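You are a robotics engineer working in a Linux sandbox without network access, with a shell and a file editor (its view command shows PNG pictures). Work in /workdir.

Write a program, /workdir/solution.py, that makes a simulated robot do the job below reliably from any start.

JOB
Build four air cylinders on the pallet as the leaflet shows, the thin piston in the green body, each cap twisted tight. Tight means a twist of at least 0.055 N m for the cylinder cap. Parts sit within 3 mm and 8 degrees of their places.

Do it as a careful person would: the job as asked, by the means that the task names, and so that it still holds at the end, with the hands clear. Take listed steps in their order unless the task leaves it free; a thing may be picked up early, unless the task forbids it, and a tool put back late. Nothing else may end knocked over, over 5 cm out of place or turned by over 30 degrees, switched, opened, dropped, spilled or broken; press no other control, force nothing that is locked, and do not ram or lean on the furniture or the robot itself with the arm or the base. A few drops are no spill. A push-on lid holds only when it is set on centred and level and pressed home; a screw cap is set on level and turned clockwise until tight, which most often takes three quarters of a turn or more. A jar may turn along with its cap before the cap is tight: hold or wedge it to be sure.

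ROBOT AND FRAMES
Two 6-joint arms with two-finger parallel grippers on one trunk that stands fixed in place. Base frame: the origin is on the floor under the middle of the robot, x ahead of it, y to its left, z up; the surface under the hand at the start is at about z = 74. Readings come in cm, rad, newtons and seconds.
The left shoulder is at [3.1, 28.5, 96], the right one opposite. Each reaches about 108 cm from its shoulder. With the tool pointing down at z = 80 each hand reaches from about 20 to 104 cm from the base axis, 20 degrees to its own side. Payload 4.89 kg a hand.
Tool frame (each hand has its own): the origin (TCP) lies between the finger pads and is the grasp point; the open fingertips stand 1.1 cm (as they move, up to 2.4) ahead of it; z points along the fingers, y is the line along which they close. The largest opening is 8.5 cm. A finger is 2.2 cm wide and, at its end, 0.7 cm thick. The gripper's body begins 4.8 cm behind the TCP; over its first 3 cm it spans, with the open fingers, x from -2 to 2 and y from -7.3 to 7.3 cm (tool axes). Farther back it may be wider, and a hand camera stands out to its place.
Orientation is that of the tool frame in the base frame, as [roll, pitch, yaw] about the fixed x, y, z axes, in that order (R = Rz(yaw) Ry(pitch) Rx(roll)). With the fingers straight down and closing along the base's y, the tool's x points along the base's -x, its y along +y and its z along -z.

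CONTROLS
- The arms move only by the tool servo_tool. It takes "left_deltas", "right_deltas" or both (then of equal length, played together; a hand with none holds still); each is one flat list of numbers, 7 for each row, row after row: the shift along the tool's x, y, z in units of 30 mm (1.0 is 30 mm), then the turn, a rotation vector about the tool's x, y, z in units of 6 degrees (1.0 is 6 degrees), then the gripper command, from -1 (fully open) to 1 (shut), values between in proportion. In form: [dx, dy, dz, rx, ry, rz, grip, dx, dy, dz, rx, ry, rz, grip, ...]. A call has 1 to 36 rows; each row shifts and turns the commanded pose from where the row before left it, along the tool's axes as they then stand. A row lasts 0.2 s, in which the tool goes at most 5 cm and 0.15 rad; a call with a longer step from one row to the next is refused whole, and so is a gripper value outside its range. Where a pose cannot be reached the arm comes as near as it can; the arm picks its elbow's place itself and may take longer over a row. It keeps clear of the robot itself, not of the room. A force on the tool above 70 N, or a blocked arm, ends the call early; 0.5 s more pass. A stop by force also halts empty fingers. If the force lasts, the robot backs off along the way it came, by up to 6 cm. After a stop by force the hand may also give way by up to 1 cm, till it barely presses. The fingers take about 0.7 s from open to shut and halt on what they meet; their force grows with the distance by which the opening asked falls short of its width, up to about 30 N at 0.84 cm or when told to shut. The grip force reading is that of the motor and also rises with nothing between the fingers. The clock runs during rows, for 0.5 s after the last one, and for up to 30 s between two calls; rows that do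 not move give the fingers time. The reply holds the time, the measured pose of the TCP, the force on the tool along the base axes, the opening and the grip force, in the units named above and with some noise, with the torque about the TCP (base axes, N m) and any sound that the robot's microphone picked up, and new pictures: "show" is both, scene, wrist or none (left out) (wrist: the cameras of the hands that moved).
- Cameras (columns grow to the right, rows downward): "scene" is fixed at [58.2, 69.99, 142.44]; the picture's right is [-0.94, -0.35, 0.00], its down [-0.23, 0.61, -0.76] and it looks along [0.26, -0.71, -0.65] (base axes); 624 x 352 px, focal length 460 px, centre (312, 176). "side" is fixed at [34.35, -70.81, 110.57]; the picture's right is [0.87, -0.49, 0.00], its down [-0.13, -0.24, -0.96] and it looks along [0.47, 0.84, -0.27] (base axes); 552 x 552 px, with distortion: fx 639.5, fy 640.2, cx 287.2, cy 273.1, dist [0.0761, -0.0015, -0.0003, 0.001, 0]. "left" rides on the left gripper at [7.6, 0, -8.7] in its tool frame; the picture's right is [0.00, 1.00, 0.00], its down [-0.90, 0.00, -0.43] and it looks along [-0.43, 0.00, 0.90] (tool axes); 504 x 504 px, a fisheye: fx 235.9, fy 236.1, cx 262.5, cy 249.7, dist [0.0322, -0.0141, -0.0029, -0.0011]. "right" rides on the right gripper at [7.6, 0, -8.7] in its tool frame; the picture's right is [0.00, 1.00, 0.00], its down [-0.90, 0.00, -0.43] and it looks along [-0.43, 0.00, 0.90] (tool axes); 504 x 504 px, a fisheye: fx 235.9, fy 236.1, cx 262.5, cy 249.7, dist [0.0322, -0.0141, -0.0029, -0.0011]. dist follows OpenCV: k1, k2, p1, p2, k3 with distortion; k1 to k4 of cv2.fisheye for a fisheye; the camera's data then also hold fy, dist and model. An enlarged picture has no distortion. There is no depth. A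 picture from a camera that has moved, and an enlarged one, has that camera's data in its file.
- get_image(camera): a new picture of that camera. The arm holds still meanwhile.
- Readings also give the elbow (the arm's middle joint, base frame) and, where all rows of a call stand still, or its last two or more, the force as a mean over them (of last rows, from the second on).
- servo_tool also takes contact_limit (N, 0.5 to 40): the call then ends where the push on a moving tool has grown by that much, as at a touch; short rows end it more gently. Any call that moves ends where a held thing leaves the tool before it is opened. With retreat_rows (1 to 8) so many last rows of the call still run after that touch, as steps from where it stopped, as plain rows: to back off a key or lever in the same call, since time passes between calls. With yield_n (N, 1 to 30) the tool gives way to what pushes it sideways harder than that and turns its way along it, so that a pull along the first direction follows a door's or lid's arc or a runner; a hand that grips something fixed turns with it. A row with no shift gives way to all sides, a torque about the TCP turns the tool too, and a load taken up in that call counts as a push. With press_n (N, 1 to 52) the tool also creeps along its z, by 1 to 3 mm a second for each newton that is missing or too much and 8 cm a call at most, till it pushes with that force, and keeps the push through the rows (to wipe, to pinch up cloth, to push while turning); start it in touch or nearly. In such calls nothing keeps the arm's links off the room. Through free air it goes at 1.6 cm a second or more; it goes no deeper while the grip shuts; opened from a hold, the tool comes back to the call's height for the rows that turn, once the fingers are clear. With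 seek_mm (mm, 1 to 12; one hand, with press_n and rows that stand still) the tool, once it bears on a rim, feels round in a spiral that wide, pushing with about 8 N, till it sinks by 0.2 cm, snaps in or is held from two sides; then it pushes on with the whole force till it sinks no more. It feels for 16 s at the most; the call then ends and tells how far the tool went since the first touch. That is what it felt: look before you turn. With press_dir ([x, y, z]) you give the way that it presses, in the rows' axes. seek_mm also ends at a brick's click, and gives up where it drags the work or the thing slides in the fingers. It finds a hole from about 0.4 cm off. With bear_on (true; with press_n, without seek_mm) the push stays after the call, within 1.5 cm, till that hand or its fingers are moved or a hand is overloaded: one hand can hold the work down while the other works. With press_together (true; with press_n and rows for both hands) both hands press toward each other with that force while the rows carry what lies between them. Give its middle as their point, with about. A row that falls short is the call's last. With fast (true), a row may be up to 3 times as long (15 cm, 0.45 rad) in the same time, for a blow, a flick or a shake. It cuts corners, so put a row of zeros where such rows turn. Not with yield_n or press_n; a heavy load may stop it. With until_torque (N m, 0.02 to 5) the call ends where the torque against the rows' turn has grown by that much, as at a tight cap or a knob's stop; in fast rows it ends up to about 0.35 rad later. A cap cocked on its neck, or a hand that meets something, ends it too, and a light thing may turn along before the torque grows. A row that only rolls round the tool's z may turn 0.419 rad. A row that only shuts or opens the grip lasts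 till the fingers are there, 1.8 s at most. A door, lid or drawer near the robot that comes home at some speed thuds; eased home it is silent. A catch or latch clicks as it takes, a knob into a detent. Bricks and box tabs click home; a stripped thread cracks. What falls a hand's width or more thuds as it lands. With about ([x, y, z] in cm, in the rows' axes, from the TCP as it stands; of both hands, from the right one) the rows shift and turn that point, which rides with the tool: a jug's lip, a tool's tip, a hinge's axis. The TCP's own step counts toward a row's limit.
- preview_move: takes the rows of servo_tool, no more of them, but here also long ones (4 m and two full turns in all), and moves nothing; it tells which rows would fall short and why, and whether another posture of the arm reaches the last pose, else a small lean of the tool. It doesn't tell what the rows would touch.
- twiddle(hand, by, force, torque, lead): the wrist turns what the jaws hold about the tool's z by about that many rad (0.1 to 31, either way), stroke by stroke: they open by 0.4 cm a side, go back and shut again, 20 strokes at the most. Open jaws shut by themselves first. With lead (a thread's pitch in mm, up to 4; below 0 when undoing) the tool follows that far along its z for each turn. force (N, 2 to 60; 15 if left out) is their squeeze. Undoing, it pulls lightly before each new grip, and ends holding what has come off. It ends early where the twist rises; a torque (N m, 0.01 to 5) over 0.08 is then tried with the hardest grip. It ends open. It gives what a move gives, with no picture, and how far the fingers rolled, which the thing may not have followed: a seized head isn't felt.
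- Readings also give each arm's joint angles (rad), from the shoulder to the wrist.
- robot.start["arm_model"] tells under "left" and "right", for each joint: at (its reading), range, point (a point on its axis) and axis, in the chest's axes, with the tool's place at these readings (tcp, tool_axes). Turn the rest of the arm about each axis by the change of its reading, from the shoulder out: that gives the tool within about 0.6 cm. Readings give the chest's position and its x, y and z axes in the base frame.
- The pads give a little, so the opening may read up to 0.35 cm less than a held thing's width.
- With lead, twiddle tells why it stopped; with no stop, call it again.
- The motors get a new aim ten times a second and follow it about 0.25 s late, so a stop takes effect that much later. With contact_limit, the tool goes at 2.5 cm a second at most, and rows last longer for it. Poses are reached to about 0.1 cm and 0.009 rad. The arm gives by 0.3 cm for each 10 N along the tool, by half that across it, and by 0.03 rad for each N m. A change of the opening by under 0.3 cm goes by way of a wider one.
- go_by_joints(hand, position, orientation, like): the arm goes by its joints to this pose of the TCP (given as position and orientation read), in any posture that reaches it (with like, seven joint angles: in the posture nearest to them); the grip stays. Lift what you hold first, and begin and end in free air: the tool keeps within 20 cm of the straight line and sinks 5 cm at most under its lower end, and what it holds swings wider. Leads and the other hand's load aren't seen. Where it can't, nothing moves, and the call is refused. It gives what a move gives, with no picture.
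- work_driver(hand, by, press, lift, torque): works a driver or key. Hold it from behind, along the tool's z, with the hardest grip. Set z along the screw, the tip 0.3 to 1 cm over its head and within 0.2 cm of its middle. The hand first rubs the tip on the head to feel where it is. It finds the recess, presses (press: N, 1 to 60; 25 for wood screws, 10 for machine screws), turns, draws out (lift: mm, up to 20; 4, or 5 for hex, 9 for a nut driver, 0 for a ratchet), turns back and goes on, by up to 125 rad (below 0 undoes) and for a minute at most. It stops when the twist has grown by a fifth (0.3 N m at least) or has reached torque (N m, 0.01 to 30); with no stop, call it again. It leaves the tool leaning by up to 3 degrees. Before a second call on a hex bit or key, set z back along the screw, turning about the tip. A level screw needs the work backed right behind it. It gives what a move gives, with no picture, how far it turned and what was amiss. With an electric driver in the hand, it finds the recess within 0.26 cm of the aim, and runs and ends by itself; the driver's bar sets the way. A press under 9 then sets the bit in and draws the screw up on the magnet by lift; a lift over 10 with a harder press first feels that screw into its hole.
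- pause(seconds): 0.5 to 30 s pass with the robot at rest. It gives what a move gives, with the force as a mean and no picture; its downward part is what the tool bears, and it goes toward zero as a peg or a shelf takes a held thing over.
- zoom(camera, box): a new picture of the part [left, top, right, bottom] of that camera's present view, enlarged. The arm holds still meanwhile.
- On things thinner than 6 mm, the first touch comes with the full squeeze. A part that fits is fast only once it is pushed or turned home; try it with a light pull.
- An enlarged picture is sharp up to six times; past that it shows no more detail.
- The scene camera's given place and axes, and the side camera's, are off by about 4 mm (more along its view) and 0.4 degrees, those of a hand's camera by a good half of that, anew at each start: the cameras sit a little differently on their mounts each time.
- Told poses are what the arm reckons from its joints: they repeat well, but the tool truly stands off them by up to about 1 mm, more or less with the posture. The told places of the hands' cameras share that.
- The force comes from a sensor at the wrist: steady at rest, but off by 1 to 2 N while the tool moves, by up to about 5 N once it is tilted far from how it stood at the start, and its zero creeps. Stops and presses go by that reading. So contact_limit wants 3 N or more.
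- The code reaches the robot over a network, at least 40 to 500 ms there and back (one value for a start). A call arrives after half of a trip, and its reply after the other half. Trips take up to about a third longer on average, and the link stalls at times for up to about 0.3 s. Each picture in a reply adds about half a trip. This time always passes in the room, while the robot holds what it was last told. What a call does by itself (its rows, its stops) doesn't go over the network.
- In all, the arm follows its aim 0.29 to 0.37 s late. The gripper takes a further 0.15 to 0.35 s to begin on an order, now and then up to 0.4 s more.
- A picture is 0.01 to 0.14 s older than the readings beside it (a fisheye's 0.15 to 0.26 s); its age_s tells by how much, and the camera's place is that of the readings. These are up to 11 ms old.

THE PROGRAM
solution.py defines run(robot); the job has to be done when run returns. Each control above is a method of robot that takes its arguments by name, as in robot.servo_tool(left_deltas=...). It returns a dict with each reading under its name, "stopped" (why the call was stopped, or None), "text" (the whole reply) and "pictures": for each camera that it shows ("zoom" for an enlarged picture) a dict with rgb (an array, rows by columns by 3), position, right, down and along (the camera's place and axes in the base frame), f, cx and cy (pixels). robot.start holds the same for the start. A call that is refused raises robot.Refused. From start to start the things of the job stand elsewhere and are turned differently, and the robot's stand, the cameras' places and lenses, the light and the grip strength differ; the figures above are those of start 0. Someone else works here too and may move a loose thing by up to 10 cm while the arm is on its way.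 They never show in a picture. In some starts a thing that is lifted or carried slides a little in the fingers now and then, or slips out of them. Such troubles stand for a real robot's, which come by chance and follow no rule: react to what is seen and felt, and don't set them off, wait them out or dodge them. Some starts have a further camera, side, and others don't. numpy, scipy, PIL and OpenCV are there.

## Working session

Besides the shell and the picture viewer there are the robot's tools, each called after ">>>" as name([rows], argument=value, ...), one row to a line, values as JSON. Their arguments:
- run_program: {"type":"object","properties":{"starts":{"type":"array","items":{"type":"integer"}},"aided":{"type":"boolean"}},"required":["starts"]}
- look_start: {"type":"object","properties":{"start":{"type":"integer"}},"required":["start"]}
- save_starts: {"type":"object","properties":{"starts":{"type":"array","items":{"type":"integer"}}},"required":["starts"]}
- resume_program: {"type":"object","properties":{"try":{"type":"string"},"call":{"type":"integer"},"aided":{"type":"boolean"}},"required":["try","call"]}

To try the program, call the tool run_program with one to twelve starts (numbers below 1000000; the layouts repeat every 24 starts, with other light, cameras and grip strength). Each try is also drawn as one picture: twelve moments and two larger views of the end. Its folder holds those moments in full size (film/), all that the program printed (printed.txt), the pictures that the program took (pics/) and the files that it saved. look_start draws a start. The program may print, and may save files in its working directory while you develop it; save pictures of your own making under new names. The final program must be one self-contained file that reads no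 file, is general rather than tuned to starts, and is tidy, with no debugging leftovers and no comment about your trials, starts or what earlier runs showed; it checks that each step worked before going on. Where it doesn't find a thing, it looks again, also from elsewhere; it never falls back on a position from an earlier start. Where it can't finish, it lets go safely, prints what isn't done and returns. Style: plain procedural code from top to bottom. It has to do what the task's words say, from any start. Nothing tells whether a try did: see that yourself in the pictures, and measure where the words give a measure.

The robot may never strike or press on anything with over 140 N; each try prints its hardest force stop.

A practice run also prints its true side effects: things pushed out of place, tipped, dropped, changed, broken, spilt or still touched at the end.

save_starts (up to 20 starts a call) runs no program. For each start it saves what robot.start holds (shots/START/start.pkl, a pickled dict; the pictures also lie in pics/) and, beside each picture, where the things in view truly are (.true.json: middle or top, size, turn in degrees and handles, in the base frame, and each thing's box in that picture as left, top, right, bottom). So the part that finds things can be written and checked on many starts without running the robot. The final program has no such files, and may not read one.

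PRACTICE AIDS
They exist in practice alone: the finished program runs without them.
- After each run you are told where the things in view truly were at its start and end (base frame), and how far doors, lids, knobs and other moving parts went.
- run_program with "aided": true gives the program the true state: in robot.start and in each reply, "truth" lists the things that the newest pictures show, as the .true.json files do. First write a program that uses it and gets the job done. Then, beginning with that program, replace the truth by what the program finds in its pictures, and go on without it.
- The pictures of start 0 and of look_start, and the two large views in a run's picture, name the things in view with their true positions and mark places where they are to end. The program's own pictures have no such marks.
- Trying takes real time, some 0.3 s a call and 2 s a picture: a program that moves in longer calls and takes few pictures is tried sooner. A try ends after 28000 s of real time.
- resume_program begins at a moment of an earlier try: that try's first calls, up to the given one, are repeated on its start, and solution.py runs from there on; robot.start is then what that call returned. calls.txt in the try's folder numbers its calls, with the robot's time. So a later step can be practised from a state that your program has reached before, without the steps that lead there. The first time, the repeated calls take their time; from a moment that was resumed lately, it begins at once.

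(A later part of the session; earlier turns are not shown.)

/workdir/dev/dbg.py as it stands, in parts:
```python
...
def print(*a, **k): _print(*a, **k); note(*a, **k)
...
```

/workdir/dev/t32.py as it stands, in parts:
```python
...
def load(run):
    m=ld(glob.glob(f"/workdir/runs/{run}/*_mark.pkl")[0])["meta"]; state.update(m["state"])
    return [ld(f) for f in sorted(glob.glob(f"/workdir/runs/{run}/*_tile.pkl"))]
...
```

>>> run_program(starts=[240,241,242,243,244,245,246,247,248,249,250,251])

```text
start 240: the program ran to its end; ended at 725 s after 416 calls; force stops 0; side effects: none; picture: runs/044_start240/film.png
truly, at the start (base frame, cm): assembly pallet middle [86.1, 4.3, 76.0], turned -3.0 degrees; wide-bore cylinder body middle [79.8, 21.0, 75.2], turned -180.0 degrees; wide piston middle [76.0, -0.9, 75.0], turned 28.0 degrees; coil spring middle [75.0, -6.7, 74.7], turned -164.0 degrees; narrow-bore cylinder body middle [70.8, 21.3, 75.1], turned -1.0 degrees; thin piston middle [99.0, 27.4, 75.0], turned 6.0 degrees; coil spring middle [90.8, 18.0, 74.7], turned -93.0 degrees; wide-bore cylinder body middle [69.5, 8.5, 75.2], turned 21.0 degrees; wide piston middle [72.8, 31.3, 75.0], turned 113.0 degrees; coil spring middle [75.3, 13.1, 74.7], turned 69.0 degrees; wide-bore cylinder body middle [88.8, 27.5, 75.2], turned -82.0 degrees; wide piston middle [68.6, 26.4, 75.0], turned -11.0 degrees; coil spring middle [71.4, -6.0, 74.7], turned 150.0 degrees; cylinder cap middle [83.8, -10.0, 74.4], turned 140.0 degrees; cylinder cap middle [77.1, -21.1, 74.4], turned -144.0 degrees; cylinder cap middle [69.0, -12.8, 74.4], turned 57.0 degrees
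truly, at the end (base frame, cm): assembly pallet middle [86.3, 4.2, 76.0], turned -3.0 degrees; wide-bore cylinder body middle [82.6, -1.5, 78.7], turned 132.0 degrees; wide piston middle [89.2, -1.8, 78.8], turned 8.0 degrees; coil spring middle [89.2, -1.9, 78.9], turned 160.0 degrees; narrow-bore cylinder body middle [83.2, 10.1, 78.6], turned -21.0 degrees; thin piston middle [83.3, 10.0, 78.8], turned 16.0 degrees; coil spring middle [83.3, 10.1, 78.9], turned -122.0 degrees; wide-bore cylinder body middle [89.2, -1.8, 78.7], turned -9.0 degrees; wide piston middle [89.8, 9.8, 78.8], turned 48.0 degrees; coil spring middle [89.8, 9.8, 78.9], turned 47.0 degrees; wide-bore cylinder body middle [89.9, 9.8, 78.7], turned -107.0 degrees; wide piston middle [82.7, -1.5, 78.8], turned -50.0 degrees; coil spring middle [82.6, -1.3, 78.9], turned 97.0 degrees; cylinder cap middle [83.2, 10.1, 79.7], turned 63.0 degrees; cylinder cap middle [82.6, -1.5, 80.0], turned 126.0 degrees; cylinder cap middle [89.9, 9.8, 80.0], turned 7.0 degrees
Cylinder 1 (orange body): done.
Cylinder 2 (silver body): done.
Cylinder 3 (green body): done.
Cylinder 4 (orange body): done.

start 241: the program ran to its end; ended at 806 s after 436 calls; force stops 0; side effects: none; picture: runs/044_start241/film.png
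truly, at the start (base frame, cm): assembly pallet middle [85.7, 10.6, 76.0], turned -3.0 degrees; wide-bore cylinder body middle [75.2, 32.5, 75.2], turned -64.0 degrees; wide piston middle [85.9, 31.2, 75.0], turned -42.0 degrees; coil spring middle [67.6, 13.2, 74.7], turned 140.0 degrees; narrow-bore cylinder body middle [93.5, 33.9, 75.1], turned 77.0 degrees; thin piston middle [63.6, 14.1, 75.0], turned -126.0 degrees; coil spring middle [91.7, -10.4, 74.7], turned 96.0 degrees; wide-bore cylinder body middle [81.6, 24.6, 75.2], turned 54.0 degrees; wide piston middle [65.1, 3.0, 75.0], turned 25.0 degrees; coil spring middle [68.5, 25.6, 74.7], turned 67.0 degrees; wide-bore cylinder body middle [67.1, 35.1, 75.2], turned -53.0 degrees; wide piston middle [73.3, 5.9, 75.0], turned 46.0 degrees; coil spring middle [83.5, -11.1, 74.7], turned 8.0 degrees; cylinder cap middle [73.6, 25.6, 74.4], turned 82.0 degrees; cylinder cap middle [70.2, -7.0, 74.4], turned -175.0 degrees; cylinder cap middle [88.2, -17.9, 74.4], turned -131.0 degrees
truly, at the end (base frame, cm): assembly pallet middle [85.8, 10.6, 76.0], turned -3.0 degrees; wide-bore cylinder body middle [82.1, 5.0, 78.7], turned -100.0 degrees; wide piston middle [89.3, 16.1, 78.8], turned -64.0 degrees; coil spring middle [89.3, 16.1, 78.9], turned 117.0 degrees; narrow-bore cylinder body middle [82.7, 16.5, 78.6], turned 61.0 degrees; thin piston middle [82.7, 16.5, 78.8], turned -156.0 degrees; coil spring middle [82.1, 4.9, 78.9], turned 67.0 degrees; wide-bore cylinder body middle [88.7, 4.6, 78.7], turned -63.0 degrees; wide piston middle [88.7, 4.6, 78.8], turned -10.0 degrees; coil spring middle [82.7, 16.5, 78.9], turned 34.0 degrees; wide-bore cylinder body middle [89.3, 16.1, 78.7], turned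 -57.0 degrees; wide piston middle [82.1, 4.9, 78.8], turned -3.0 degrees; coil spring middle [88.6, 4.8, 78.9], turned -42.0 degrees; cylinder cap middle [82.7, 16.5, 79.7], turned 24.0 degrees; cylinder cap middle [89.3, 16.1, 80.0], turned 130.0 degrees; cylinder cap middle [88.7, 4.6, 80.0], turned -170.0 degrees
Trouble: the silver body is not where it was.
Cylinder 1 (orange body): done.
Cylinder 2 (silver body): done.
Cylinder 3 (green body): done.
Cylinder 4 (orange body): done.

start 242: the program ran to its end; ended at 686 s after 405 calls; force stops 0; side effects: none; picture: runs/044_start242/film.png
truly, at the start (base frame, cm): assembly pallet middle [80.6, 13.6, 76.0], turned 3.0 degrees; wide-bore cylinder body middle [69.5, 33.7, 75.2], turned 104.0 degrees; wide piston middle [83.9, 32.2, 75.0], turned 144.0 degrees; coil spring middle [64.4, 4.6, 74.7], turned -112.0 degrees; narrow-bore cylinder body middle [78.3, 32.1, 75.1], turned -61.0 degrees; thin piston middle [71.0, 22.1, 75.0], turned -83.0 degrees; coil spring middle [70.0, 12.6, 74.7], turned -34.0 degrees; wide-bore cylinder body middle [65.3, 22.0, 75.2], turned -36.0 degrees; wide piston middle [78.3, 41.2, 75.0], turned 141.0 degrees; coil spring middle [69.8, 1.5, 74.7], turned -129.0 degrees; wide-bore cylinder body middle [63.3, 35.5, 75.2], turned -82.0 degrees; wide piston middle [67.4, 8.3, 75.0], turned 108.0 degrees; coil spring middle [62.3, 14.9, 74.7], turned 66.0 degrees; cylinder cap middle [67.9, -4.4, 74.4], turned -3.0 degrees; cylinder cap middle [85.1, -7.2, 74.4], turned 101.0 degrees; cylinder cap middle [75.6, -4.1, 74.4], turned -94.0 degrees
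truly, at the end (base frame, cm): assembly pallet middle [80.7, 13.6, 76.0], turned 3.0 degrees; wide-bore cylinder body middle [77.6, 7.6, 78.7], turned 73.0 degrees; wide piston middle [84.2, 8.1, 78.8], turned 105.0 degrees; coil spring middle [84.2, 8.0, 78.9], turned -151.0 degrees; narrow-bore cylinder body middle [77.0, 19.2, 78.6], turned -93.0 degrees; thin piston middle [77.0, 19.2, 78.8], turned -103.0 degrees; coil spring middle [77.0, 19.2, 78.9], turned -65.0 degrees; wide-bore cylinder body middle [84.2, 8.0, 78.7], turned -76.0 degrees; wide piston middle [83.5, 19.5, 78.8], turned 62.0 degrees; coil spring middle [77.6, 7.6, 78.9], turned -159.0 degrees; wide-bore cylinder body middle [83.6, 19.5, 78.7], turned -113.0 degrees; wide piston middle [77.6, 7.6, 78.8], turned 76.0 degrees; coil spring middle [83.6, 19.5, 78.9], turned 34.0 degrees; cylinder cap middle [77.0, 19.2, 79.7], turned -60.0 degrees; cylinder cap middle [84.2, 8.0, 80.0], turned 40.0 degrees; cylinder cap middle [83.6, 19.5, 80.0], turned -151.0 degrees
Cylinder 1 (orange body): done.
Cylinder 2 (silver body): done.
Cylinder 3 (green body): done.
Cylinder 4 (orange body): done.

start 243: the program ran to its end; ended at 782 s after 444 calls; force stops 0; side effects: none; picture: runs/044_start243/film.png
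truly, at the start (base frame, cm): assembly pallet middle [84.3, 6.5, 76.0], turned -1.0 degrees; wide-bore cylinder body middle [71.6, 31.1, 75.2], turned 124.0 degrees; wide piston middle [65.0, -3.7, 75.0], turned -58.0 degrees; coil spring middle [64.8, 15.2, 74.7], turned 28.0 degrees; narrow-bore cylinder body middle [67.2, 4.5, 75.1], turned -99.0 degrees; thin piston middle [73.7, 37.9, 75.0], turned -68.0 degrees; coil spring middle [72.2, 13.4, 74.7], turned 131.0 degrees; wide-bore cylinder body middle [78.4, 22.4, 75.2], turned 85.0 degrees; wide piston middle [73.6, 5.7, 75.0], turned -121.0 degrees; coil spring middle [71.0, 25.7, 74.7], turned 83.0 degrees; wide-bore cylinder body middle [95.6, 31.3, 75.2], turned 115.0 degrees; wide piston middle [67.9, 10.9, 75.0], turned -97.0 degrees; coil spring middle [70.6, -2.5, 74.7], turned 38.0 degrees; cylinder cap middle [88.9, -20.5, 74.4], turned 2.0 degrees; cylinder cap middle [86.7, -14.1, 74.4], turned 18.0 degrees; cylinder cap middle [76.7, -19.3, 74.4], turned -4.0 degrees
truly, at the end (base frame, cm): assembly pallet middle [84.4, 6.5, 76.0], turned -1.0 degrees; wide-bore cylinder body middle [81.0, 0.8, 78.7], turned 99.0 degrees; wide piston middle [87.5, 0.6, 78.8], turned -108.0 degrees; coil spring middle [87.8, 12.2, 78.9], turned 0.0 degrees; narrow-bore cylinder body middle [81.1, 12.3, 78.6], turned -130.0 degrees; thin piston middle [81.1, 12.3, 78.8], turned -168.0 degrees; coil spring middle [81.0, 0.7, 78.9], turned 100.0 degrees; wide-bore cylinder body middle [87.6, 0.7, 78.7], turned 46.0 degrees; wide piston middle [81.0, 0.7, 78.8], turned -145.0 degrees; coil spring middle [81.2, 12.3, 78.9], turned 47.0 degrees; wide-bore cylinder body middle [87.7, 12.2, 78.7], turned 138.0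 degrees; wide piston middle [87.7, 12.2, 78.8], turned -140.0 degrees; coil spring middle [87.6, 0.6, 78.9], turned -5.0 degrees; cylinder cap middle [87.6, 0.7, 80.0], turned -3.0 degrees; cylinder cap middle [87.7, 12.2, 80.0], turned -14.0 degrees; cylinder cap middle [81.0, 0.8, 80.0], turned 20.0 degrees
Trouble: the cap did not come tight.
Cylinder 1 (orange body): done.
Cylinder 2 (silver body): done.
Cylinder 3 (green body): done.
Cylinder 4 (orange body): done.

start 244: the program ran to its end; ended at 1001 s after 523 calls; force stops 0; side effects: none; picture: runs/044_start244/film.png
truly, at the start (base frame, cm): assembly pallet middle [88.4, 10.4, 76.0], turned -172.0 degrees; wide-bore cylinder body middle [74.3, 21.2, 75.2], turned 97.0 degrees; wide piston middle [76.0, 29.9, 75.0], turned 168.0 degrees; coil spring middle [85.5, -20.7, 74.7], turned 40.0 degrees; narrow-bore cylinder body middle [81.0, 32.4, 75.1], turned 88.0 degrees; thin piston middle [67.8, 3.5, 75.0], turned 21.0 degrees; coil spring middle [88.4, -4.8, 74.7], turned -102.0 degrees; wide-bore cylinder body middle [70.7, 27.9, 75.2], turned -86.0 degrees; wide piston middle [67.2, 20.8, 75.0], turned 107.0 degrees; coil spring middle [94.6, -16.5, 74.7], turned -75.0 degrees; wide-bore cylinder body middle [89.0, 29.1, 75.2], turned -9.0 degrees; wide piston middle [72.3, 5.6, 75.0], turned -89.0 degrees; coil spring middle [78.8, -13.4, 74.7], turned 68.0 degrees; cylinder cap middle [69.5, -25.1, 74.4], turned -177.0 degrees; cylinder cap middle [91.7, -26.7, 74.4], turned -57.0 degrees; cylinder cap middle [81.6, -7.9, 74.4], turned 118.0 degrees
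truly, at the end (base frame, cm): assembly pallet middle [88.4, 10.4, 76.0], turned -173.0 degrees; wide-bore cylinder body middle [85.8, 4.3, 78.7], turned 57.0 degrees; wide piston middle [90.9, 16.5, 78.8], turned 148.0 degrees; coil spring middle [85.9, 4.2, 78.9], turned -5.0 degrees; narrow-bore cylinder body middle [92.4, 5.1, 78.6], turned 4.0 degrees; thin piston middle [92.4, 5.1, 78.8], turned 5.0 degrees; coil spring middle [90.8, 16.5, 78.9], turned -130.0 degrees; wide-bore cylinder body middle [84.3, 15.6, 78.7], turned -113.0 degrees; wide piston middle [84.4, 15.6, 78.8], turned 80.0 degrees; coil spring middle [92.4, 5.1, 78.9], turned 159.0 degrees; wide-bore cylinder body middle [90.9, 16.5, 78.7], turned -36.0 degrees; wide piston middle [85.8, 4.3, 78.8], turned -129.0 degrees; coil spring middle [84.5, 15.6, 78.9], turned 62.0 degrees; cylinder cap middle [92.4, 5.1, 79.7], turned 115.0 degrees; cylinder cap middle [85.8, 4.3, 80.0], turned -38.0 degrees; cylinder cap middle [84.3, 15.6, 80.0], turned 66.0 degrees
Trouble: the left hand did not arrive (stopped in row 4 (left hand): the held thing left the tool; the commanded pose is now the measured one).
Trouble: the right hand did not arrive (stopped in row 8 (right hand): the held thing left the tool; the commanded pose is now the measured one).
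Cylinder 1 (orange body): done.
Cylinder 2 (silver body): done.
Cylinder 3 (green body): done.
Cylinder 4 (orange body): done.

start 245: the program ran to its end; ended at 847 s after 419 calls; force stops 0; side effects: none; picture: runs/044_start245/film.png
truly, at the start (base frame, cm): assembly pallet middle [80.9, 2.9, 76.0], turned 5.0 degrees; wide-bore cylinder body middle [70.4, 19.1, 75.2], turned -63.0 degrees; wide piston middle [80.8, 16.1, 75.0], turned 73.0 degrees; coil spring middle [68.1, -23.4, 74.7], turned 111.0 degrees; narrow-bore cylinder body middle [62.2, 26.2, 75.1], turned -82.0 degrees; thin piston middle [77.6, -12.1, 75.0], turned -112.0 degrees; coil spring middle [69.6, 13.2, 74.7], turned -32.0 degrees; wide-bore cylinder body middle [75.2, 31.0, 75.2], turned 93.0 degrees; wide piston middle [84.4, 26.9, 75.0], turned -3.0 degrees; coil spring middle [60.0, 3.8, 74.7], turned 152.0 degrees; wide-bore cylinder body middle [77.4, 23.6, 75.2], turned 131.0 degrees; wide piston middle [66.0, 33.0, 75.0], turned -137.0 degrees; coil spring middle [71.2, -9.0, 74.7], turned 157.0 degrees; cylinder cap middle [61.8, -11.2, 74.4], turned 119.0 degrees; cylinder cap middle [96.8, -24.2, 74.4], turned 53.0 degrees; cylinder cap middle [63.4, 19.9, 74.4], turned -171.0 degrees
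truly, at the end (base frame, cm): assembly pallet middle [81.0, 2.9, 76.0], turned 5.0 degrees; wide-bore cylinder body middle [78.2, -3.2, 78.7], turned -112.0 degrees; wide piston middle [78.1, -3.2, 78.8], turned 53.0 degrees; coil spring middle [78.1, -3.2, 78.9], turned 117.0 degrees; narrow-bore cylinder body middle [77.2, 8.3, 78.6], turned -106.0 degrees; thin piston middle [77.1, 8.3, 78.8], turned -158.0 degrees; coil spring middle [83.7, 8.9, 78.9], turned -72.0 degrees; wide-bore cylinder body middle [84.7, -2.6, 78.7], turned 21.0 degrees; wide piston middle [84.7, -2.6, 78.8], turned -32.0 degrees; coil spring middle [77.2, 8.3, 78.9], turned 101.0 degrees; wide-bore cylinder body middle [83.7, 8.9, 78.7], turned 92.0 degrees; wide piston middle [83.7, 9.0, 78.8], turned 138.0 degrees; coil spring middle [84.7, -2.6, 78.9], turned 126.0 degrees; cylinder cap middle [77.2, 8.3, 79.7], turned 44.0 degrees; cylinder cap middle [78.2, -3.2, 80.0], turned 34.0 degrees; cylinder cap middle [83.7, 8.9, 80.0], turned 124.0 degrees
Cylinder 1 (orange body): done.
Cylinder 2 (silver body): done.
Cylinder 3 (green body): done.
Cylinder 4 (orange body): done.

start 246: the program ran to its end; ended at 694 s after 408 calls; force stops 0; side effects: none; picture: runs/044_start246/film.png
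truly, at the start (base frame, cm): assembly pallet middle [84.3, 17.1, 76.0], turned -4.0 degrees; wide-bore cylinder body middle [67.8, 16.4, 75.2], turned -62.0 degrees; wide piston middle [70.7, 29.0, 75.0], turned 85.0 degrees; coil spring middle [67.0, 8.4, 74.7], turned 40.0 degrees; narrow-bore cylinder body middle [84.5, 43.0, 75.1], turned 98.0 degrees; thin piston middle [86.2, 29.0, 75.0], turned -109.0 degrees; coil spring middle [90.9, -11.7, 74.7], turned -78.0 degrees; wide-bore cylinder body middle [76.7, 35.7, 75.2], turned 77.0 degrees; wide piston middle [102.0, 34.4, 75.0], turned -71.0 degrees; coil spring middle [74.1, 10.8, 74.7], turned -65.0 degrees; wide-bore cylinder body middle [72.9, 45.1, 75.2], turned 25.0 degrees; wide piston middle [71.7, -3.0, 75.0], turned 163.0 degrees; coil spring middle [73.8, 21.9, 74.7], turned 93.0 degrees; cylinder cap middle [72.6, 2.7, 74.4], turned 93.0 degrees; cylinder cap middle [77.4, -4.8, 74.4], turned 130.0 degrees; cylinder cap middle [83.2, 3.5, 74.4], turned -37.0 degrees
truly, at the end (base frame, cm): assembly pallet middle [84.4, 17.1, 76.0], turned -4.0 degrees; wide-bore cylinder body middle [80.6, 11.6, 78.7], turned -93.0 degrees; wide piston middle [80.6, 11.5, 78.8], turned 47.0 degrees; coil spring middle [80.6, 11.5, 78.9], turned 4.0 degrees; narrow-bore cylinder body middle [81.4, 23.0, 78.6], turned 67.0 degrees; thin piston middle [81.4, 23.0, 78.8], turned 149.0 degrees; coil spring middle [87.3, 11.1, 78.9], turned -40.0 degrees; wide-bore cylinder body middle [87.2, 11.1, 78.7], turned 45.0 degrees; wide piston middle [88.1, 22.5, 78.8], turned -44.0 degrees; coil spring middle [88.1, 22.6, 78.9], turned -93.0 degrees; wide-bore cylinder body middle [88.0, 22.6, 78.7], turned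 -7.0 degrees; wide piston middle [87.2, 11.1, 78.8], turned 132.0 degrees; coil spring middle [81.4, 23.0, 78.9], turned 66.0 degrees; cylinder cap middle [88.0, 22.6, 80.0], turned 36.0 degrees; cylinder cap middle [80.6, 11.6, 80.0], turned 73.0 degrees; cylinder cap middle [81.4, 23.0, 79.7], turned -158.0 degrees
Cylinder 1 (orange body): done.
Cylinder 2 (silver body): done.
Cylinder 3 (green body): done.
Cylinder 4 (orange body): done.

start 247: the program ran to its end; ended at 783 s after 447 calls; force stops 0; side effects: none; picture: runs/044_start247/film.png
truly, at the start (base frame, cm): assembly pallet middle [88.5, 8.0, 76.0], turned 0.0 degrees; wide-bore cylinder body middle [80.5, 34.7, 75.2], turned 126.0 degrees; wide piston middle [70.5, 2.2, 75.0], turned -132.0 degrees; coil spring middle [75.0, 3.5, 74.7], turned -7.0 degrees; narrow-bore cylinder body middle [92.0, 32.7, 75.1], turned -21.0 degrees; thin piston middle [82.0, -3.8, 75.0], turned -152.0 degrees; coil spring middle [74.4, 8.9, 74.7], turned -83.0 degrees; wide-bore cylinder body middle [81.1, 23.1, 75.2], turned -107.0 degrees; wide piston middle [91.4, 24.0, 75.0], turned -17.0 degrees; coil spring middle [92.6, -15.9, 74.7], turned 159.0 degrees; wide-bore cylinder body middle [72.3, 31.6, 75.2], turned -149.0 degrees; wide piston middle [79.7, 10.9, 75.0], turned -18.0 degrees; coil spring middle [78.9, 5.7, 74.7], turned 76.0 degrees; cylinder cap middle [86.9, -13.7, 74.4], turned -131.0 degrees; cylinder cap middle [72.6, -6.6, 74.4], turned 10.0 degrees; cylinder cap middle [92.0, -4.8, 74.4], turned -106.0 degrees
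truly, at the end (base frame, cm): assembly pallet middle [88.6, 8.0, 76.0], turned 0.0 degrees; wide-bore cylinder body middle [91.9, 13.7, 78.7], turned 96.0 degrees; wide piston middle [91.9, 2.2, 78.8], turned -175.0 degrees; coil spring middle [85.3, 2.2, 78.9], turned -33.0 degrees; narrow-bore cylinder body middle [85.3, 13.7, 78.6], turned -61.0 degrees; thin piston middle [85.3, 13.7, 78.8], turned 104.0 degrees; coil spring middle [85.3, 13.7, 78.9], turned -75.0 degrees; wide-bore cylinder body middle [91.9, 2.2, 78.7], turned -135.0 degrees; wide piston middle [91.8, 13.7, 78.8], turned -47.0 degrees; coil spring middle [92.0, 2.3, 78.9], turned 139.0 degrees; wide-bore cylinder body middle [85.2, 2.2, 78.7], turned -172.0 degrees; wide piston middle [85.2, 2.1, 78.8], turned -41.0 degrees; coil spring middle [91.9, 13.7, 78.9], turned 48.0 degrees; cylinder cap middle [85.2, 2.2, 80.0], turned -180.0 degrees; cylinder cap middle [91.9, 13.7, 80.0], turned -46.0 degrees; cylinder cap middle [85.3, 13.7, 79.7], turned 153.0 degrees
Trouble: the spring is not where it was.
Cylinder 1 (orange body): done.
Cylinder 2 (silver body): done.
Cylinder 3 (green body): done.
Cylinder 4 (orange body): done.

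start 248: the program ran to its end; ended at 876 s after 439 calls; force stops 0; side effects: none; picture: runs/044_start248/film.png
truly, at the start (base frame, cm): assembly pallet middle [83.5, -2.0, 76.0], turned 0.0 degrees; wide-bore cylinder body middle [80.6, 20.7, 75.2], turned 15.0 degrees; wide piston middle [77.2, 14.1, 75.0], turned 100.0 degrees; coil spring middle [75.0, 10.3, 74.7], turned -23.0 degrees; narrow-bore cylinder body middle [73.3, 25.7, 75.1], turned 116.0 degrees; thin piston middle [64.9, 14.6, 75.0], turned 143.0 degrees; coil spring middle [68.2, 6.7, 74.7], turned 73.0 degrees; wide-bore cylinder body middle [94.0, 23.3, 75.2], turned 49.0 degrees; wide piston middle [73.8, 1.7, 75.0], turned 132.0 degrees; coil spring middle [68.8, -31.1, 74.7], turned -170.0 degrees; wide-bore cylinder body middle [89.9, 15.4, 75.2], turned 19.0 degrees; wide piston middle [64.7, 0.7, 75.0], turned -102.0 degrees; coil spring middle [74.7, -24.5, 74.7], turned -71.0 degrees; cylinder cap middle [69.3, -8.4, 74.4], turned 143.0 degrees; cylinder cap middle [71.8, -16.4, 74.4], turned 29.0 degrees; cylinder cap middle [80.7, -22.9, 74.4], turned 72.0 degrees
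truly, at the end (base frame, cm): assembly pallet middle [84.0, -2.1, 76.0], turned 1.0 degrees; wide-bore cylinder body middle [87.0, 3.7, 78.7], turned -1.0 degrees; wide piston middle [87.0, 3.7, 78.8], turned 91.0 degrees; coil spring middle [87.0, 3.6, 78.9], turned -32.0 degrees; narrow-bore cylinder body middle [80.5, 3.5, 78.6], turned 58.0 degrees; thin piston middle [80.6, 3.5, 78.8], turned 112.0 degrees; coil spring middle [80.5, 3.5, 78.9], turned 45.0 degrees; wide-bore cylinder body middle [87.3, -7.8, 78.7], turned -36.0 degrees; wide piston middle [87.3, -7.8, 78.8], turned 109.0 degrees; coil spring middle [80.7, -8.0, 78.9], turned 143.0 degrees; wide-bore cylinder body middle [80.7, -8.0, 78.7], turned -30.0 degrees; wide piston middle [80.7, -8.0, 78.8], turned -157.0 degrees; coil spring middle [87.4, -7.8, 78.9], turned -107.0 degrees; cylinder cap middle [87.0, 3.7, 80.0], turned 99.0 degrees; cylinder cap middle [87.3, -7.8, 80.0], turned -28.0 degrees; cylinder cap middle [80.7, -8.0, 80.0], turned -2.0 degrees
Trouble: the silver body is not where it was.
Cylinder 1 (orange body): done.
Cylinder 2 (silver body): done.
Cylinder 3 (green body): done.
Cylinder 4 (orange body): done.

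start 249: the program ran to its end; ended at 723 s after 413 calls; force stops 0; side effects: none; picture: runs/044_start249/film.png
truly, at the start (base frame, cm): assembly pallet middle [86.1, 15.1, 76.0], turned 1.0 degrees; wide-bore cylinder body middle [74.6, 25.7, 75.2], turned -33.0 degrees; wide piston middle [87.6, 28.4, 75.0], turned -69.0 degrees; coil spring middle [64.8, 1.9, 74.7], turned 123.0 degrees; narrow-bore cylinder body middle [91.4, 38.3, 75.1], turned 118.0 degrees; thin piston middle [69.3, 2.8, 75.0], turned -95.0 degrees; coil spring middle [88.9, -2.6, 74.7], turned 157.0 degrees; wide-bore cylinder body middle [78.9, 39.9, 75.2], turned 59.0 degrees; wide piston middle [85.5, 34.5, 75.0], turned 137.0 degrees; coil spring middle [73.0, 17.3, 74.7], turned 28.0 degrees; wide-bore cylinder body middle [66.2, 23.5, 75.2], turned 180.0 degrees; wide piston middle [66.1, -9.6, 75.0], turned 14.0 degrees; coil spring middle [72.4, -16.2, 74.7], turned -7.0 degrees; cylinder cap middle [72.2, -2.3, 74.4], turned 22.0 degrees; cylinder cap middle [72.8, 10.4, 74.4], turned -93.0 degrees; cylinder cap middle [66.0, 10.5, 74.4], turned 47.0 degrees
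truly, at the end (base frame, cm): assembly pallet middle [86.2, 15.1, 76.0], turned 1.0 degrees; wide-bore cylinder body middle [89.4, 20.9, 78.7], turned -64.0 degrees; wide piston middle [89.7, 9.4, 78.8], turned -57.0 degrees; coil spring middle [82.8, 20.8, 78.9], turned 75.0 degrees; narrow-bore cylinder body middle [82.8, 20.8, 78.6], turned 70.0 degrees; thin piston middle [82.7, 20.8, 78.8], turned -154.0 degrees; coil spring middle [89.6, 9.5, 78.9], turned 124.0 degrees; wide-bore cylinder body middle [89.6, 9.5, 78.7], turned 27.0 degrees; wide piston middle [89.4, 20.9, 78.8], turned 113.0 degrees; coil spring middle [89.4, 20.8, 78.9], turned 4.0 degrees; wide-bore cylinder body middle [83.0, 9.3, 78.7], turned 151.0 degrees; wide piston middle [83.0, 9.4, 78.8], turned -25.0 degrees; coil spring middle [82.9, 9.4, 78.9], turned 42.0 degrees; cylinder cap middle [89.6, 9.5, 80.0], turned -47.0 degrees; cylinder cap middle [82.8, 20.8, 79.7], turned -168.0 degrees; cylinder cap middle [89.4, 20.9, 80.0], turned -10.0 degrees
Cylinder 1 (orange body): done.
Cylinder 2 (silver body): done.
Cylinder 3 (green body): done.
Cylinder 4 (orange body): done.

start 250: the program ran to its end; ended at 863 s after 424 calls; force stops 0; side effects: none; picture: runs/044_start250/film.png
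truly, at the start (base frame, cm): assembly pallet middle [91.4, 9.0, 76.0], turned 179.0 degrees; wide-bore cylinder body middle [75.5, 2.6, 75.2], turned 130.0 degrees; wide piston middle [75.4, -3.6, 75.0], turned 167.0 degrees; coil spring middle [80.3, 18.8, 74.7], turned -126.0 degrees; narrow-bore cylinder body middle [90.3, 26.3, 75.1], turned -17.0 degrees; thin piston middle [73.1, 12.9, 75.0], turned 173.0 degrees; coil spring middle [103.4, -22.5, 74.7], turned 56.0 degrees; wide-bore cylinder body middle [79.2, 30.5, 75.2], turned 8.0 degrees; wide piston middle [95.1, 32.3, 75.0], turned 166.0 degrees; coil spring middle [85.3, 20.5, 74.7], turned 13.0 degrees; wide-bore cylinder body middle [103.7, 29.6, 75.2], turned 55.0 degrees; wide piston middle [88.7, -6.0, 75.0], turned -39.0 degrees; coil spring middle [75.9, -22.2, 74.7], turned -137.0 degrees; cylinder cap middle [79.1, -16.0, 74.4], turned 46.0 degrees; cylinder cap middle [69.5, -12.0, 74.4], turned 19.0 degrees; cylinder cap middle [86.5, -12.3, 74.4], turned -35.0 degrees
truly, at the end (base frame, cm): assembly pallet middle [91.5, 9.0, 76.0], turned 179.0 degrees; wide-bore cylinder body middle [88.0, 3.4, 78.7], turned 91.0 degrees; wide piston middle [94.8, 14.7, 78.8], turned 163.0 degrees; coil spring middle [94.9, 14.7, 78.9], turned -138.0 degrees; narrow-bore cylinder body middle [94.6, 3.2, 78.6], turned -67.0 degrees; thin piston middle [94.6, 3.2, 78.8], turned 163.0 degrees; coil spring middle [94.5, 3.1, 78.9], turned 14.0 degrees; wide-bore cylinder body middle [88.3, 14.8, 78.7], turned -66.0 degrees; wide piston middle [88.3, 14.8, 78.8], turned 69.0 degrees; coil spring middle [88.3, 14.8, 78.9], turned 37.0 degrees; wide-bore cylinder body middle [94.9, 14.6, 78.7],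 turned 66.0 degrees; wide piston middle [88.1, 3.3, 78.8], turned -60.0 degrees; coil spring middle [88.2, 3.4, 78.9], turned -172.0 degrees; cylinder cap middle [88.0, 3.4, 80.0], turned 8.0 degrees; cylinder cap middle [88.3, 14.8, 80.0], turned -47.0 degrees; cylinder cap middle [94.9, 14.6, 80.0], turned -56.0 degrees
Cylinder 1 (orange body): done.
Cylinder 2 (silver body): done.
Cylinder 3 (green body): done.
Cylinder 4 (orange body): done.

start 251: the program ran to its end; ended at 960 s after 488 calls; force stops 0; side effects: none; picture: runs/044_start251/film.png
truly, at the start (base frame, cm): assembly pallet middle [90.7, 4.2, 76.0], turned -2.0 degrees; wide-bore cylinder body middle [87.0, 17.9, 75.2], turned -68.0 degrees; wide piston middle [80.3, 11.0, 75.0], turned -88.0 degrees; coil spring middle [80.1, -13.7, 74.7], turned -55.0 degrees; narrow-bore cylinder body middle [94.8, 30.1, 75.1], turned 45.0 degrees; thin piston middle [76.9, -6.1, 75.0], turned 60.0 degrees; coil spring middle [90.1, -28.9, 74.7], turned 15.0 degrees; wide-bore cylinder body middle [74.4, 18.6, 75.2], turned -35.0 degrees; wide piston middle [81.2, -2.3, 75.0], turned -160.0 degrees; coil spring middle [72.3, 5.2, 74.7], turned 32.0 degrees; wide-bore cylinder body middle [76.9, 28.5, 75.2], turned -56.0 degrees; wide piston middle [93.9, 19.3, 75.0], turned 10.0 degrees; coil spring middle [78.0, -24.1, 74.7], turned -166.0 degrees; cylinder cap middle [71.3, -11.2, 74.4], turned -72.0 degrees; cylinder cap middle [87.3, -23.0, 74.4], turned 14.0 degrees; cylinder cap middle [87.2, -9.4, 74.4], turned 154.0 degrees
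truly, at the end (base frame, cm): assembly pallet middle [90.9, 4.3, 76.0], turned -3.0 degrees; wide-bore cylinder body middle [87.2, -1.4, 78.7], turned -37.0 degrees; wide piston middle [87.3, -1.4, 78.8], turned -103.0 degrees; coil spring middle [94.3, 9.9, 78.9], turned -91.0 degrees; narrow-bore cylinder body middle [87.8, 10.2, 78.6], turned 48.0 degrees; thin piston middle [87.7, 10.2, 78.8], turned 39.0 degrees; coil spring middle [93.9, -1.6, 78.9], turned 87.0 degrees; wide-bore cylinder body middle [93.8, -1.7, 78.7], turned -69.0 degrees; wide piston middle [93.9, -1.6, 78.8], turned -170.0 degrees; coil spring middle [87.7, 10.2, 78.9], turned 12.0 degrees; wide-bore cylinder body middle [94.4, 9.9, 78.7], turned -75.0 degrees; wide piston middle [94.4, 9.9, 78.8], turned -30.0 degrees; coil spring middle [87.4, -1.2, 78.9], turned -140.0 degrees; cylinder cap middle [87.2, -1.4, 80.0], turned -116.0 degrees; cylinder cap middle [93.8, -1.7, 80.0], turned 30.0 degrees; cylinder cap middle [94.4, 9.9, 80.0], turned 45.0 degrees
Trouble: the thin piston is not where it was.
Trouble: the fingers missed the cap.
Cylinder 1 (orange body): done.
Cylinder 2 (silver body): done.
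Cylinder 3 (green body): done.
Cylinder 4 (orange body): done.
```

View /workdir/runs/044_start251/film.png

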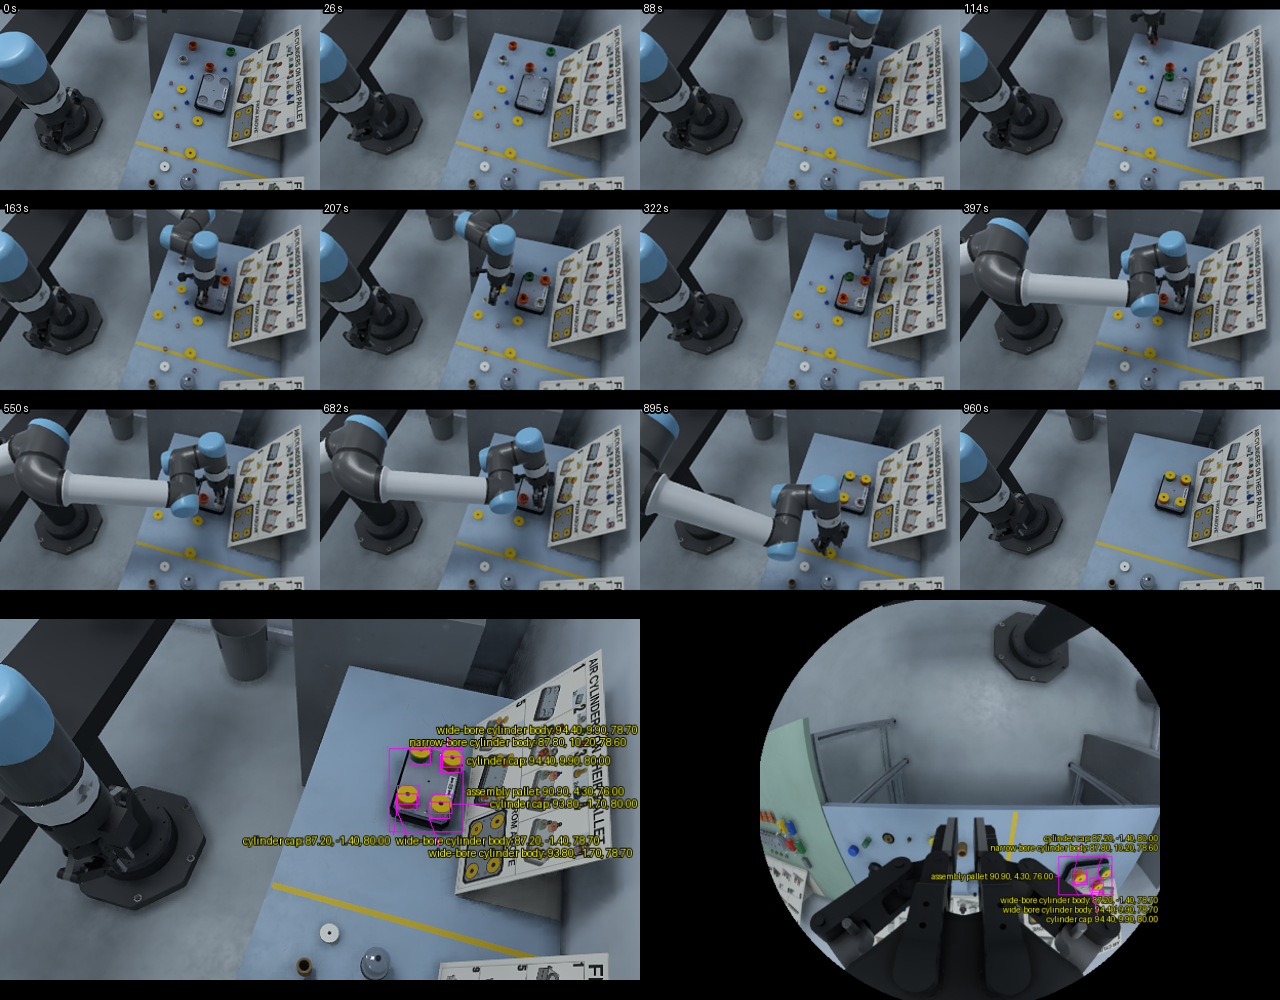

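```bash
cd /workdir; cp solution.py dev/final_v2.txt; ls runs/044_start251 runs/044_start251/film; ls runs/044_start251/pics | wc -l; head -c 1500 runs/044_start251/calls.txt; cat mont.py
```

```text
runs/044_start251:
calls.txt
film
film.png
pics
printed.txt
solution.py

runs/044_start251/film:
00_0s.png
01_26s.png
02_88s.png
03_114s.png
04_163s.png
05_207s.png
06_322s.png
07_397s.png
08_550s.png
09_682s.png
10_895s.png
11_960s.png
270
1 0.1 s get_image
2 0.4 s get_image
3 2.2 s servo_tool
4 4.5 s servo_tool
5 4.6 s zoom
6 6.7 s servo_tool
7 6.8 s zoom
8 9.8 s servo_tool
9 12.4 s servo_tool
10 14.5 s servo_tool
11 14.7 s zoom
12 16.8 s servo_tool
13 16.9 s zoom
14 19.8 s servo_tool
15 22.2 s servo_tool
16 25.8 s servo_tool
17 25.9 s zoom
18 26.2 s zoom
19 29.2 s servo_tool
20 29.4 s zoom
21 29.7 s zoom
22 33.9 s servo_tool
23 36.5 s servo_tool
24 40.7 s servo_tool
25 40.9 s zoom
26 41.1 s zoom
27 44.2 s servo_tool
28 44.4 s zoom
29 44.6 s zoom
30 69.4 s servo_tool
31 71.5 s servo_tool
32 76.5 s servo_tool
33 76.7 s zoom
34 78.4 s servo_tool
35 78.6 s zoom
36 81.3 s servo_tool
37 83.2 s servo_tool
38 84.8 s servo_tool
39 88.2 s servo_tool
40 88.4 s zoom
41 90.1 s servo_tool
42 90.2 s zoom
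43 92.5 s servo_tool
44 95.2 s servo_tool
45 97.2 s servo_tool
46 99.0 s servo_tool
47 99.2 s zoom
48 102.5 s servo_tool
49 106.0 s servo_tool
50 106.2 s zoom
51 108.0 s servo_tool
52 108.2 s zoom
53 110.9 s servo_tool
54 112.8 s servo_tool
55 114.4 s servo_tool
56 118.0 s servo_tool
57 118.2 s zoom
58 119.8 s servo_tool
59 120.0 s zoom
60 122.3 s servo_tool
61 124.5 s servo_tool
62 126.7 s servo_tool
63 129.2 s servo_tool
64 131.2 s servo_tool
65 133.0 s servo_tool
66 133.1 s zoom
67 136.4 s servo_tool
68 140.0 s servo_tool
69 140.2 s zoom
70 141.9 s servo_tool
71 142.1 s zoom
72 144.8 s servo_tool
73 147.0 s servo_tool
74 148.5 s servo_tool
75 151.9 s servo_tool
76 152.3 s zoom
77 154.0 s servo_tool
78 154.2 s zoom
79 156import sys
from PIL import Image, ImageDraw
def mont(files,out,cols=3,scale=1.0,label=True):
    ims=[Image.open(f).convert('RGB') if isinstance(f,str) else f for f in files]
    w=max(i.size[0] for i in ims); h=max(i.size[1] for i in ims)
    w=int(w*scale);h=int(h*scale)
    rows=(len(ims)+cols-1)//cols
    W=Image.new('RGB',(w*cols,h*rows))
    for k,m in enumerate(ims):
        m=m.resize((int(m.size[0]*scale),int(m.size[1]*scale)),Image.LANCZOS)
        if label and isinstance(files[k],str):
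            ImageDraw.Draw(m).text((2,2),files[k].split('/')[-1],fill=(255,255,0))
        W.paste(m,((k%cols)*w,(k//cols)*h))
    W.save(out)
if __name__=='__main__':
    mont(sys.argv[4:],sys.argv[1],int(sys.argv[2]),float(sys.argv[3]))
```

```bash
cd /workdir && awk '{print $1,$2,$4}' runs/044_start251/calls.txt | sed -n '330,488p' | sed 's/servo_tool/s/;s/zoom/Z/' | tr '\n' ';'; echo; ls runs/044_start251/pics | grep png | tail -50 | tr '\n' ' '
```

```text
330 641.9 s;331 644.3 s;332 647.0 s;333 649.2 s;334 654.2 s;335 654.4 Z;336 654.7 Z;337 657.9 s;338 658.1 Z;339 658.4 Z;340 662.6 s;341 665.0 s;342 669.1 s;343 669.3 Z;344 669.6 Z;345 672.6 s;346 672.8 Z;347 673.1 Z;348 681.5 s;349 681.7 Z;350 683.9 s;351 684.1 Z;352 688.1 s;353 690.1 s;354 690.3 Z;355 693.0 s;356 693.1 Z;357 699.4 s;358 699.6 Z;359 717.1 s;360 725.1 s;361 726.1 s;362 726.3 Z;363 728.3 s;364 728.5 Z;365 730.6 s;366 732.6 s;367 734.1 s;368 737.7 s;369 741.1 s;370 745.7 s;371 747.7 s;372 749.5 s;373 755.0 s;374 757.3 s;375 762.3 s;376 762.5 Z;377 764.6 s;378 764.7 Z;379 766.8 s;380 768.8 s;381 770.4 s;382 773.7 s;383 773.9 Z;384 775.4 s;385 775.6 Z;386 778.1 s;387 780.4 s;388 782.0 s;389 784.7 s;390 787.3 s;391 789.0 s;392 789.2 Z;393 791.9 s;394 794.9 s;395 795.0 Z;396 796.5 s;397 797.7 pause;398 798.9 pause;399 800.0 pause;400 802.5 s;401 804.1 s;402 805.6 s;403 807.2 s;404 810.7 s;405 812.2 s;406 813.8 s;407 815.4 s;408 817.4 s;409 818.7 s;410 818.9 Z;411 824.3 s;412 826.5 s;413 830.6 s;414 830.8 Z;415 833.0 s;416 833.1 Z;417 835.2 s;418 837.2 s;419 838.8 s;420 842.0 s;421 842.2 Z;422 843.7 s;423 843.9 Z;424 846.4 s;425 848.5 s;426 850.1 s;427 852.9 s;428 855.2 s;429 857.0 s;430 857.2 Z;431 859.5 s;432 862.5 s;433 862.7 Z;434 864.2 s;435 865.4 pause;436 866.6 pause;437 867.8 pause;438 870.2 s;439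 871.7 s;440 873.4 s;441 874.9 s;442 878.3 s;443 880.1 s;444 881.6 s;445 883.2 s;446 884.8 s;447 886.5 s;448 888.2 s;449 888.4 Z;450 892.0 s;451 895.4 s;452 895.5 Z;453 897.6 s;454 897.8 Z;455 899.9 s;456 902.5 s;457 904.1 s;458 907.9 s;459 908.0 Z;460 909.5 s;461 909.7 Z;462 912.2 s;463 914.4 s;464 916.6 s;465 918.7 s;466 920.2 s;467 923.1 s;468 925.5 s;469 927.2 s;470 927.4 Z;471 930.0 s;472 933.0 s;473 933.2 Z;474 934.6 s;475 935.8 pause;476 937.0 pause;477 938.2 pause;478 940.3 s;479 941.9 s;480 943.4 s;481 945.0 s;482 947.8 s;483 949.4 s;484 950.9 s;485 952.9 s;486 954.3 s;487 954.5 Z;488 959.8 s;
308_zoom.png 310_zoom.png 315_zoom.png 317_zoom.png 324_zoom.png 328_zoom.png 330_zoom.png 336_zoom.png 338_zoom.png 346_zoom.png 349_zoom.png 365_zoom.png 368_zoom.png 370_zoom.png 378_zoom.png 379_zoom.png 381_zoom.png 382_zoom.png 386_zoom.png 387_zoom.png 389_zoom.png 390_zoom.png 393_zoom.png 395_zoom.png 398_zoom.png 400_zoom.png 402_zoom.png 407_zoom.png 409_zoom.png 421_zoom.png 424_zoom.png 429_zoom.png 431_zoom.png 438_zoom.png 441_zoom.png 457_zoom.png 461_zoom.png 463_zoom.png 468_zoom.png 470_zoom.png 478_zoom.png 481_zoom.png 497_zoom.png 501_zoom.png 503_zoom.png 508_zoom.png 510_zoom.png 519_zoom.png 522_zoom.png 537_zoom.png 
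```

```bash
cd /workdir/runs/044_start251/pics && python3 - <<'E'
import json,glob
for f in sorted(glob.glob('*.json'))[-62:-20]:
    j=json.load(open(f))
    print(f, {k:(j[k] if k in('time','position') else None) for k in j if k in ('time','position')})
E
cd /workdir && python3 mont.py m.png 6 0.42 $(ls runs/044_start251/pics/*.png | tail -42 | head -30)
```

```text
252_zoom.json {'position': [79.94, 10.03, 92.64]}
261_zoom.json {'position': [79.98, 10.09, 94.38]}
264_zoom.json {'position': [70.84, -13.58, 88.33]}
266_zoom.json {'position': [70.75, -13.7, 86.31]}
272_zoom.json {'position': [85.36, 12.24, 94.08]}
274_zoom.json {'position': [85.27, 12.2, 91.5]}
282_zoom.json {'position': [85.25, 12.27, 93.18]}
287_zoom.json {'position': [72.52, -17.48, 88.83]}
289_zoom.json {'position': [72.53, -17.56, 86.92]}
294_zoom.json {'position': [78.68, -1.25, 94.84]}
296_zoom.json {'position': [78.56, -1.27, 92.05]}
305_zoom.json {'position': [78.71, -1.29, 93.98]}
308_zoom.json {'position': [90.09, -18.57, 86.84]}
310_zoom.json {'position': [90.11, -18.56, 84.87]}
315_zoom.json {'position': [83.52, -2.5, 92.82]}
317_zoom.json {'position': [83.51, -2.47, 90.13]}
324_zoom.json {'position': [83.65, -2.43, 92.15]}
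328_zoom.json {'position': [69.89, 3.55, 89.01]}
330_zoom.json {'position': [69.91, 3.52, 86.94]}
336_zoom.json {'position': [80.21, 8.85, 94.74]}
338_zoom.json {'position': [79.99, 8.78, 93.45]}
346_zoom.json {'position': [80.18, 12.1, 94.04]}
349_zoom.json {'position': [80.92, 6.29, 94.72]}
365_zoom.json {'position': [80.34, 12.93, 94.6]}
368_zoom.json {'position': [83.69, 0.02, 86.95]}
370_zoom.json {'position': [83.7, -0.07, 84.73]}
378_zoom.json {'position': [75.99, 38.0, 114.25]}
379_zoom.json {'position': [75.99, 37.99, 114.25]}
381_zoom.json {'position': [75.97, 13.97, 114.17]}
382_zoom.json {'position': [75.97, 13.97, 114.17]}
386_zoom.json {'position': [76.03, -9.88, 113.99]}
387_zoom.json {'position': [76.03, -9.89, 113.99]}
389_zoom.json {'position': [75.98, -31.85, 114.0]}
390_zoom.json {'position': [75.98, -31.85, 113.98]}
393_zoom.json {'position': [83.38, -1.54, 90.2]}
395_zoom.json {'position': [78.51, -1.39, 92.5]}
398_zoom.json {'position': [78.63, -9.16, 91.51]}
400_zoom.json {'position': [84.32, -20.02, 90.1]}
402_zoom.json {'position': [95.41, -15.55, 90.96]}
407_zoom.json {'position': [84.31, -16.13, 88.96]}
409_zoom.json {'position': [84.41, -16.19, 86.81]}
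421_zoom.json {'position': [65.37, 0.21, 87.65]}
```

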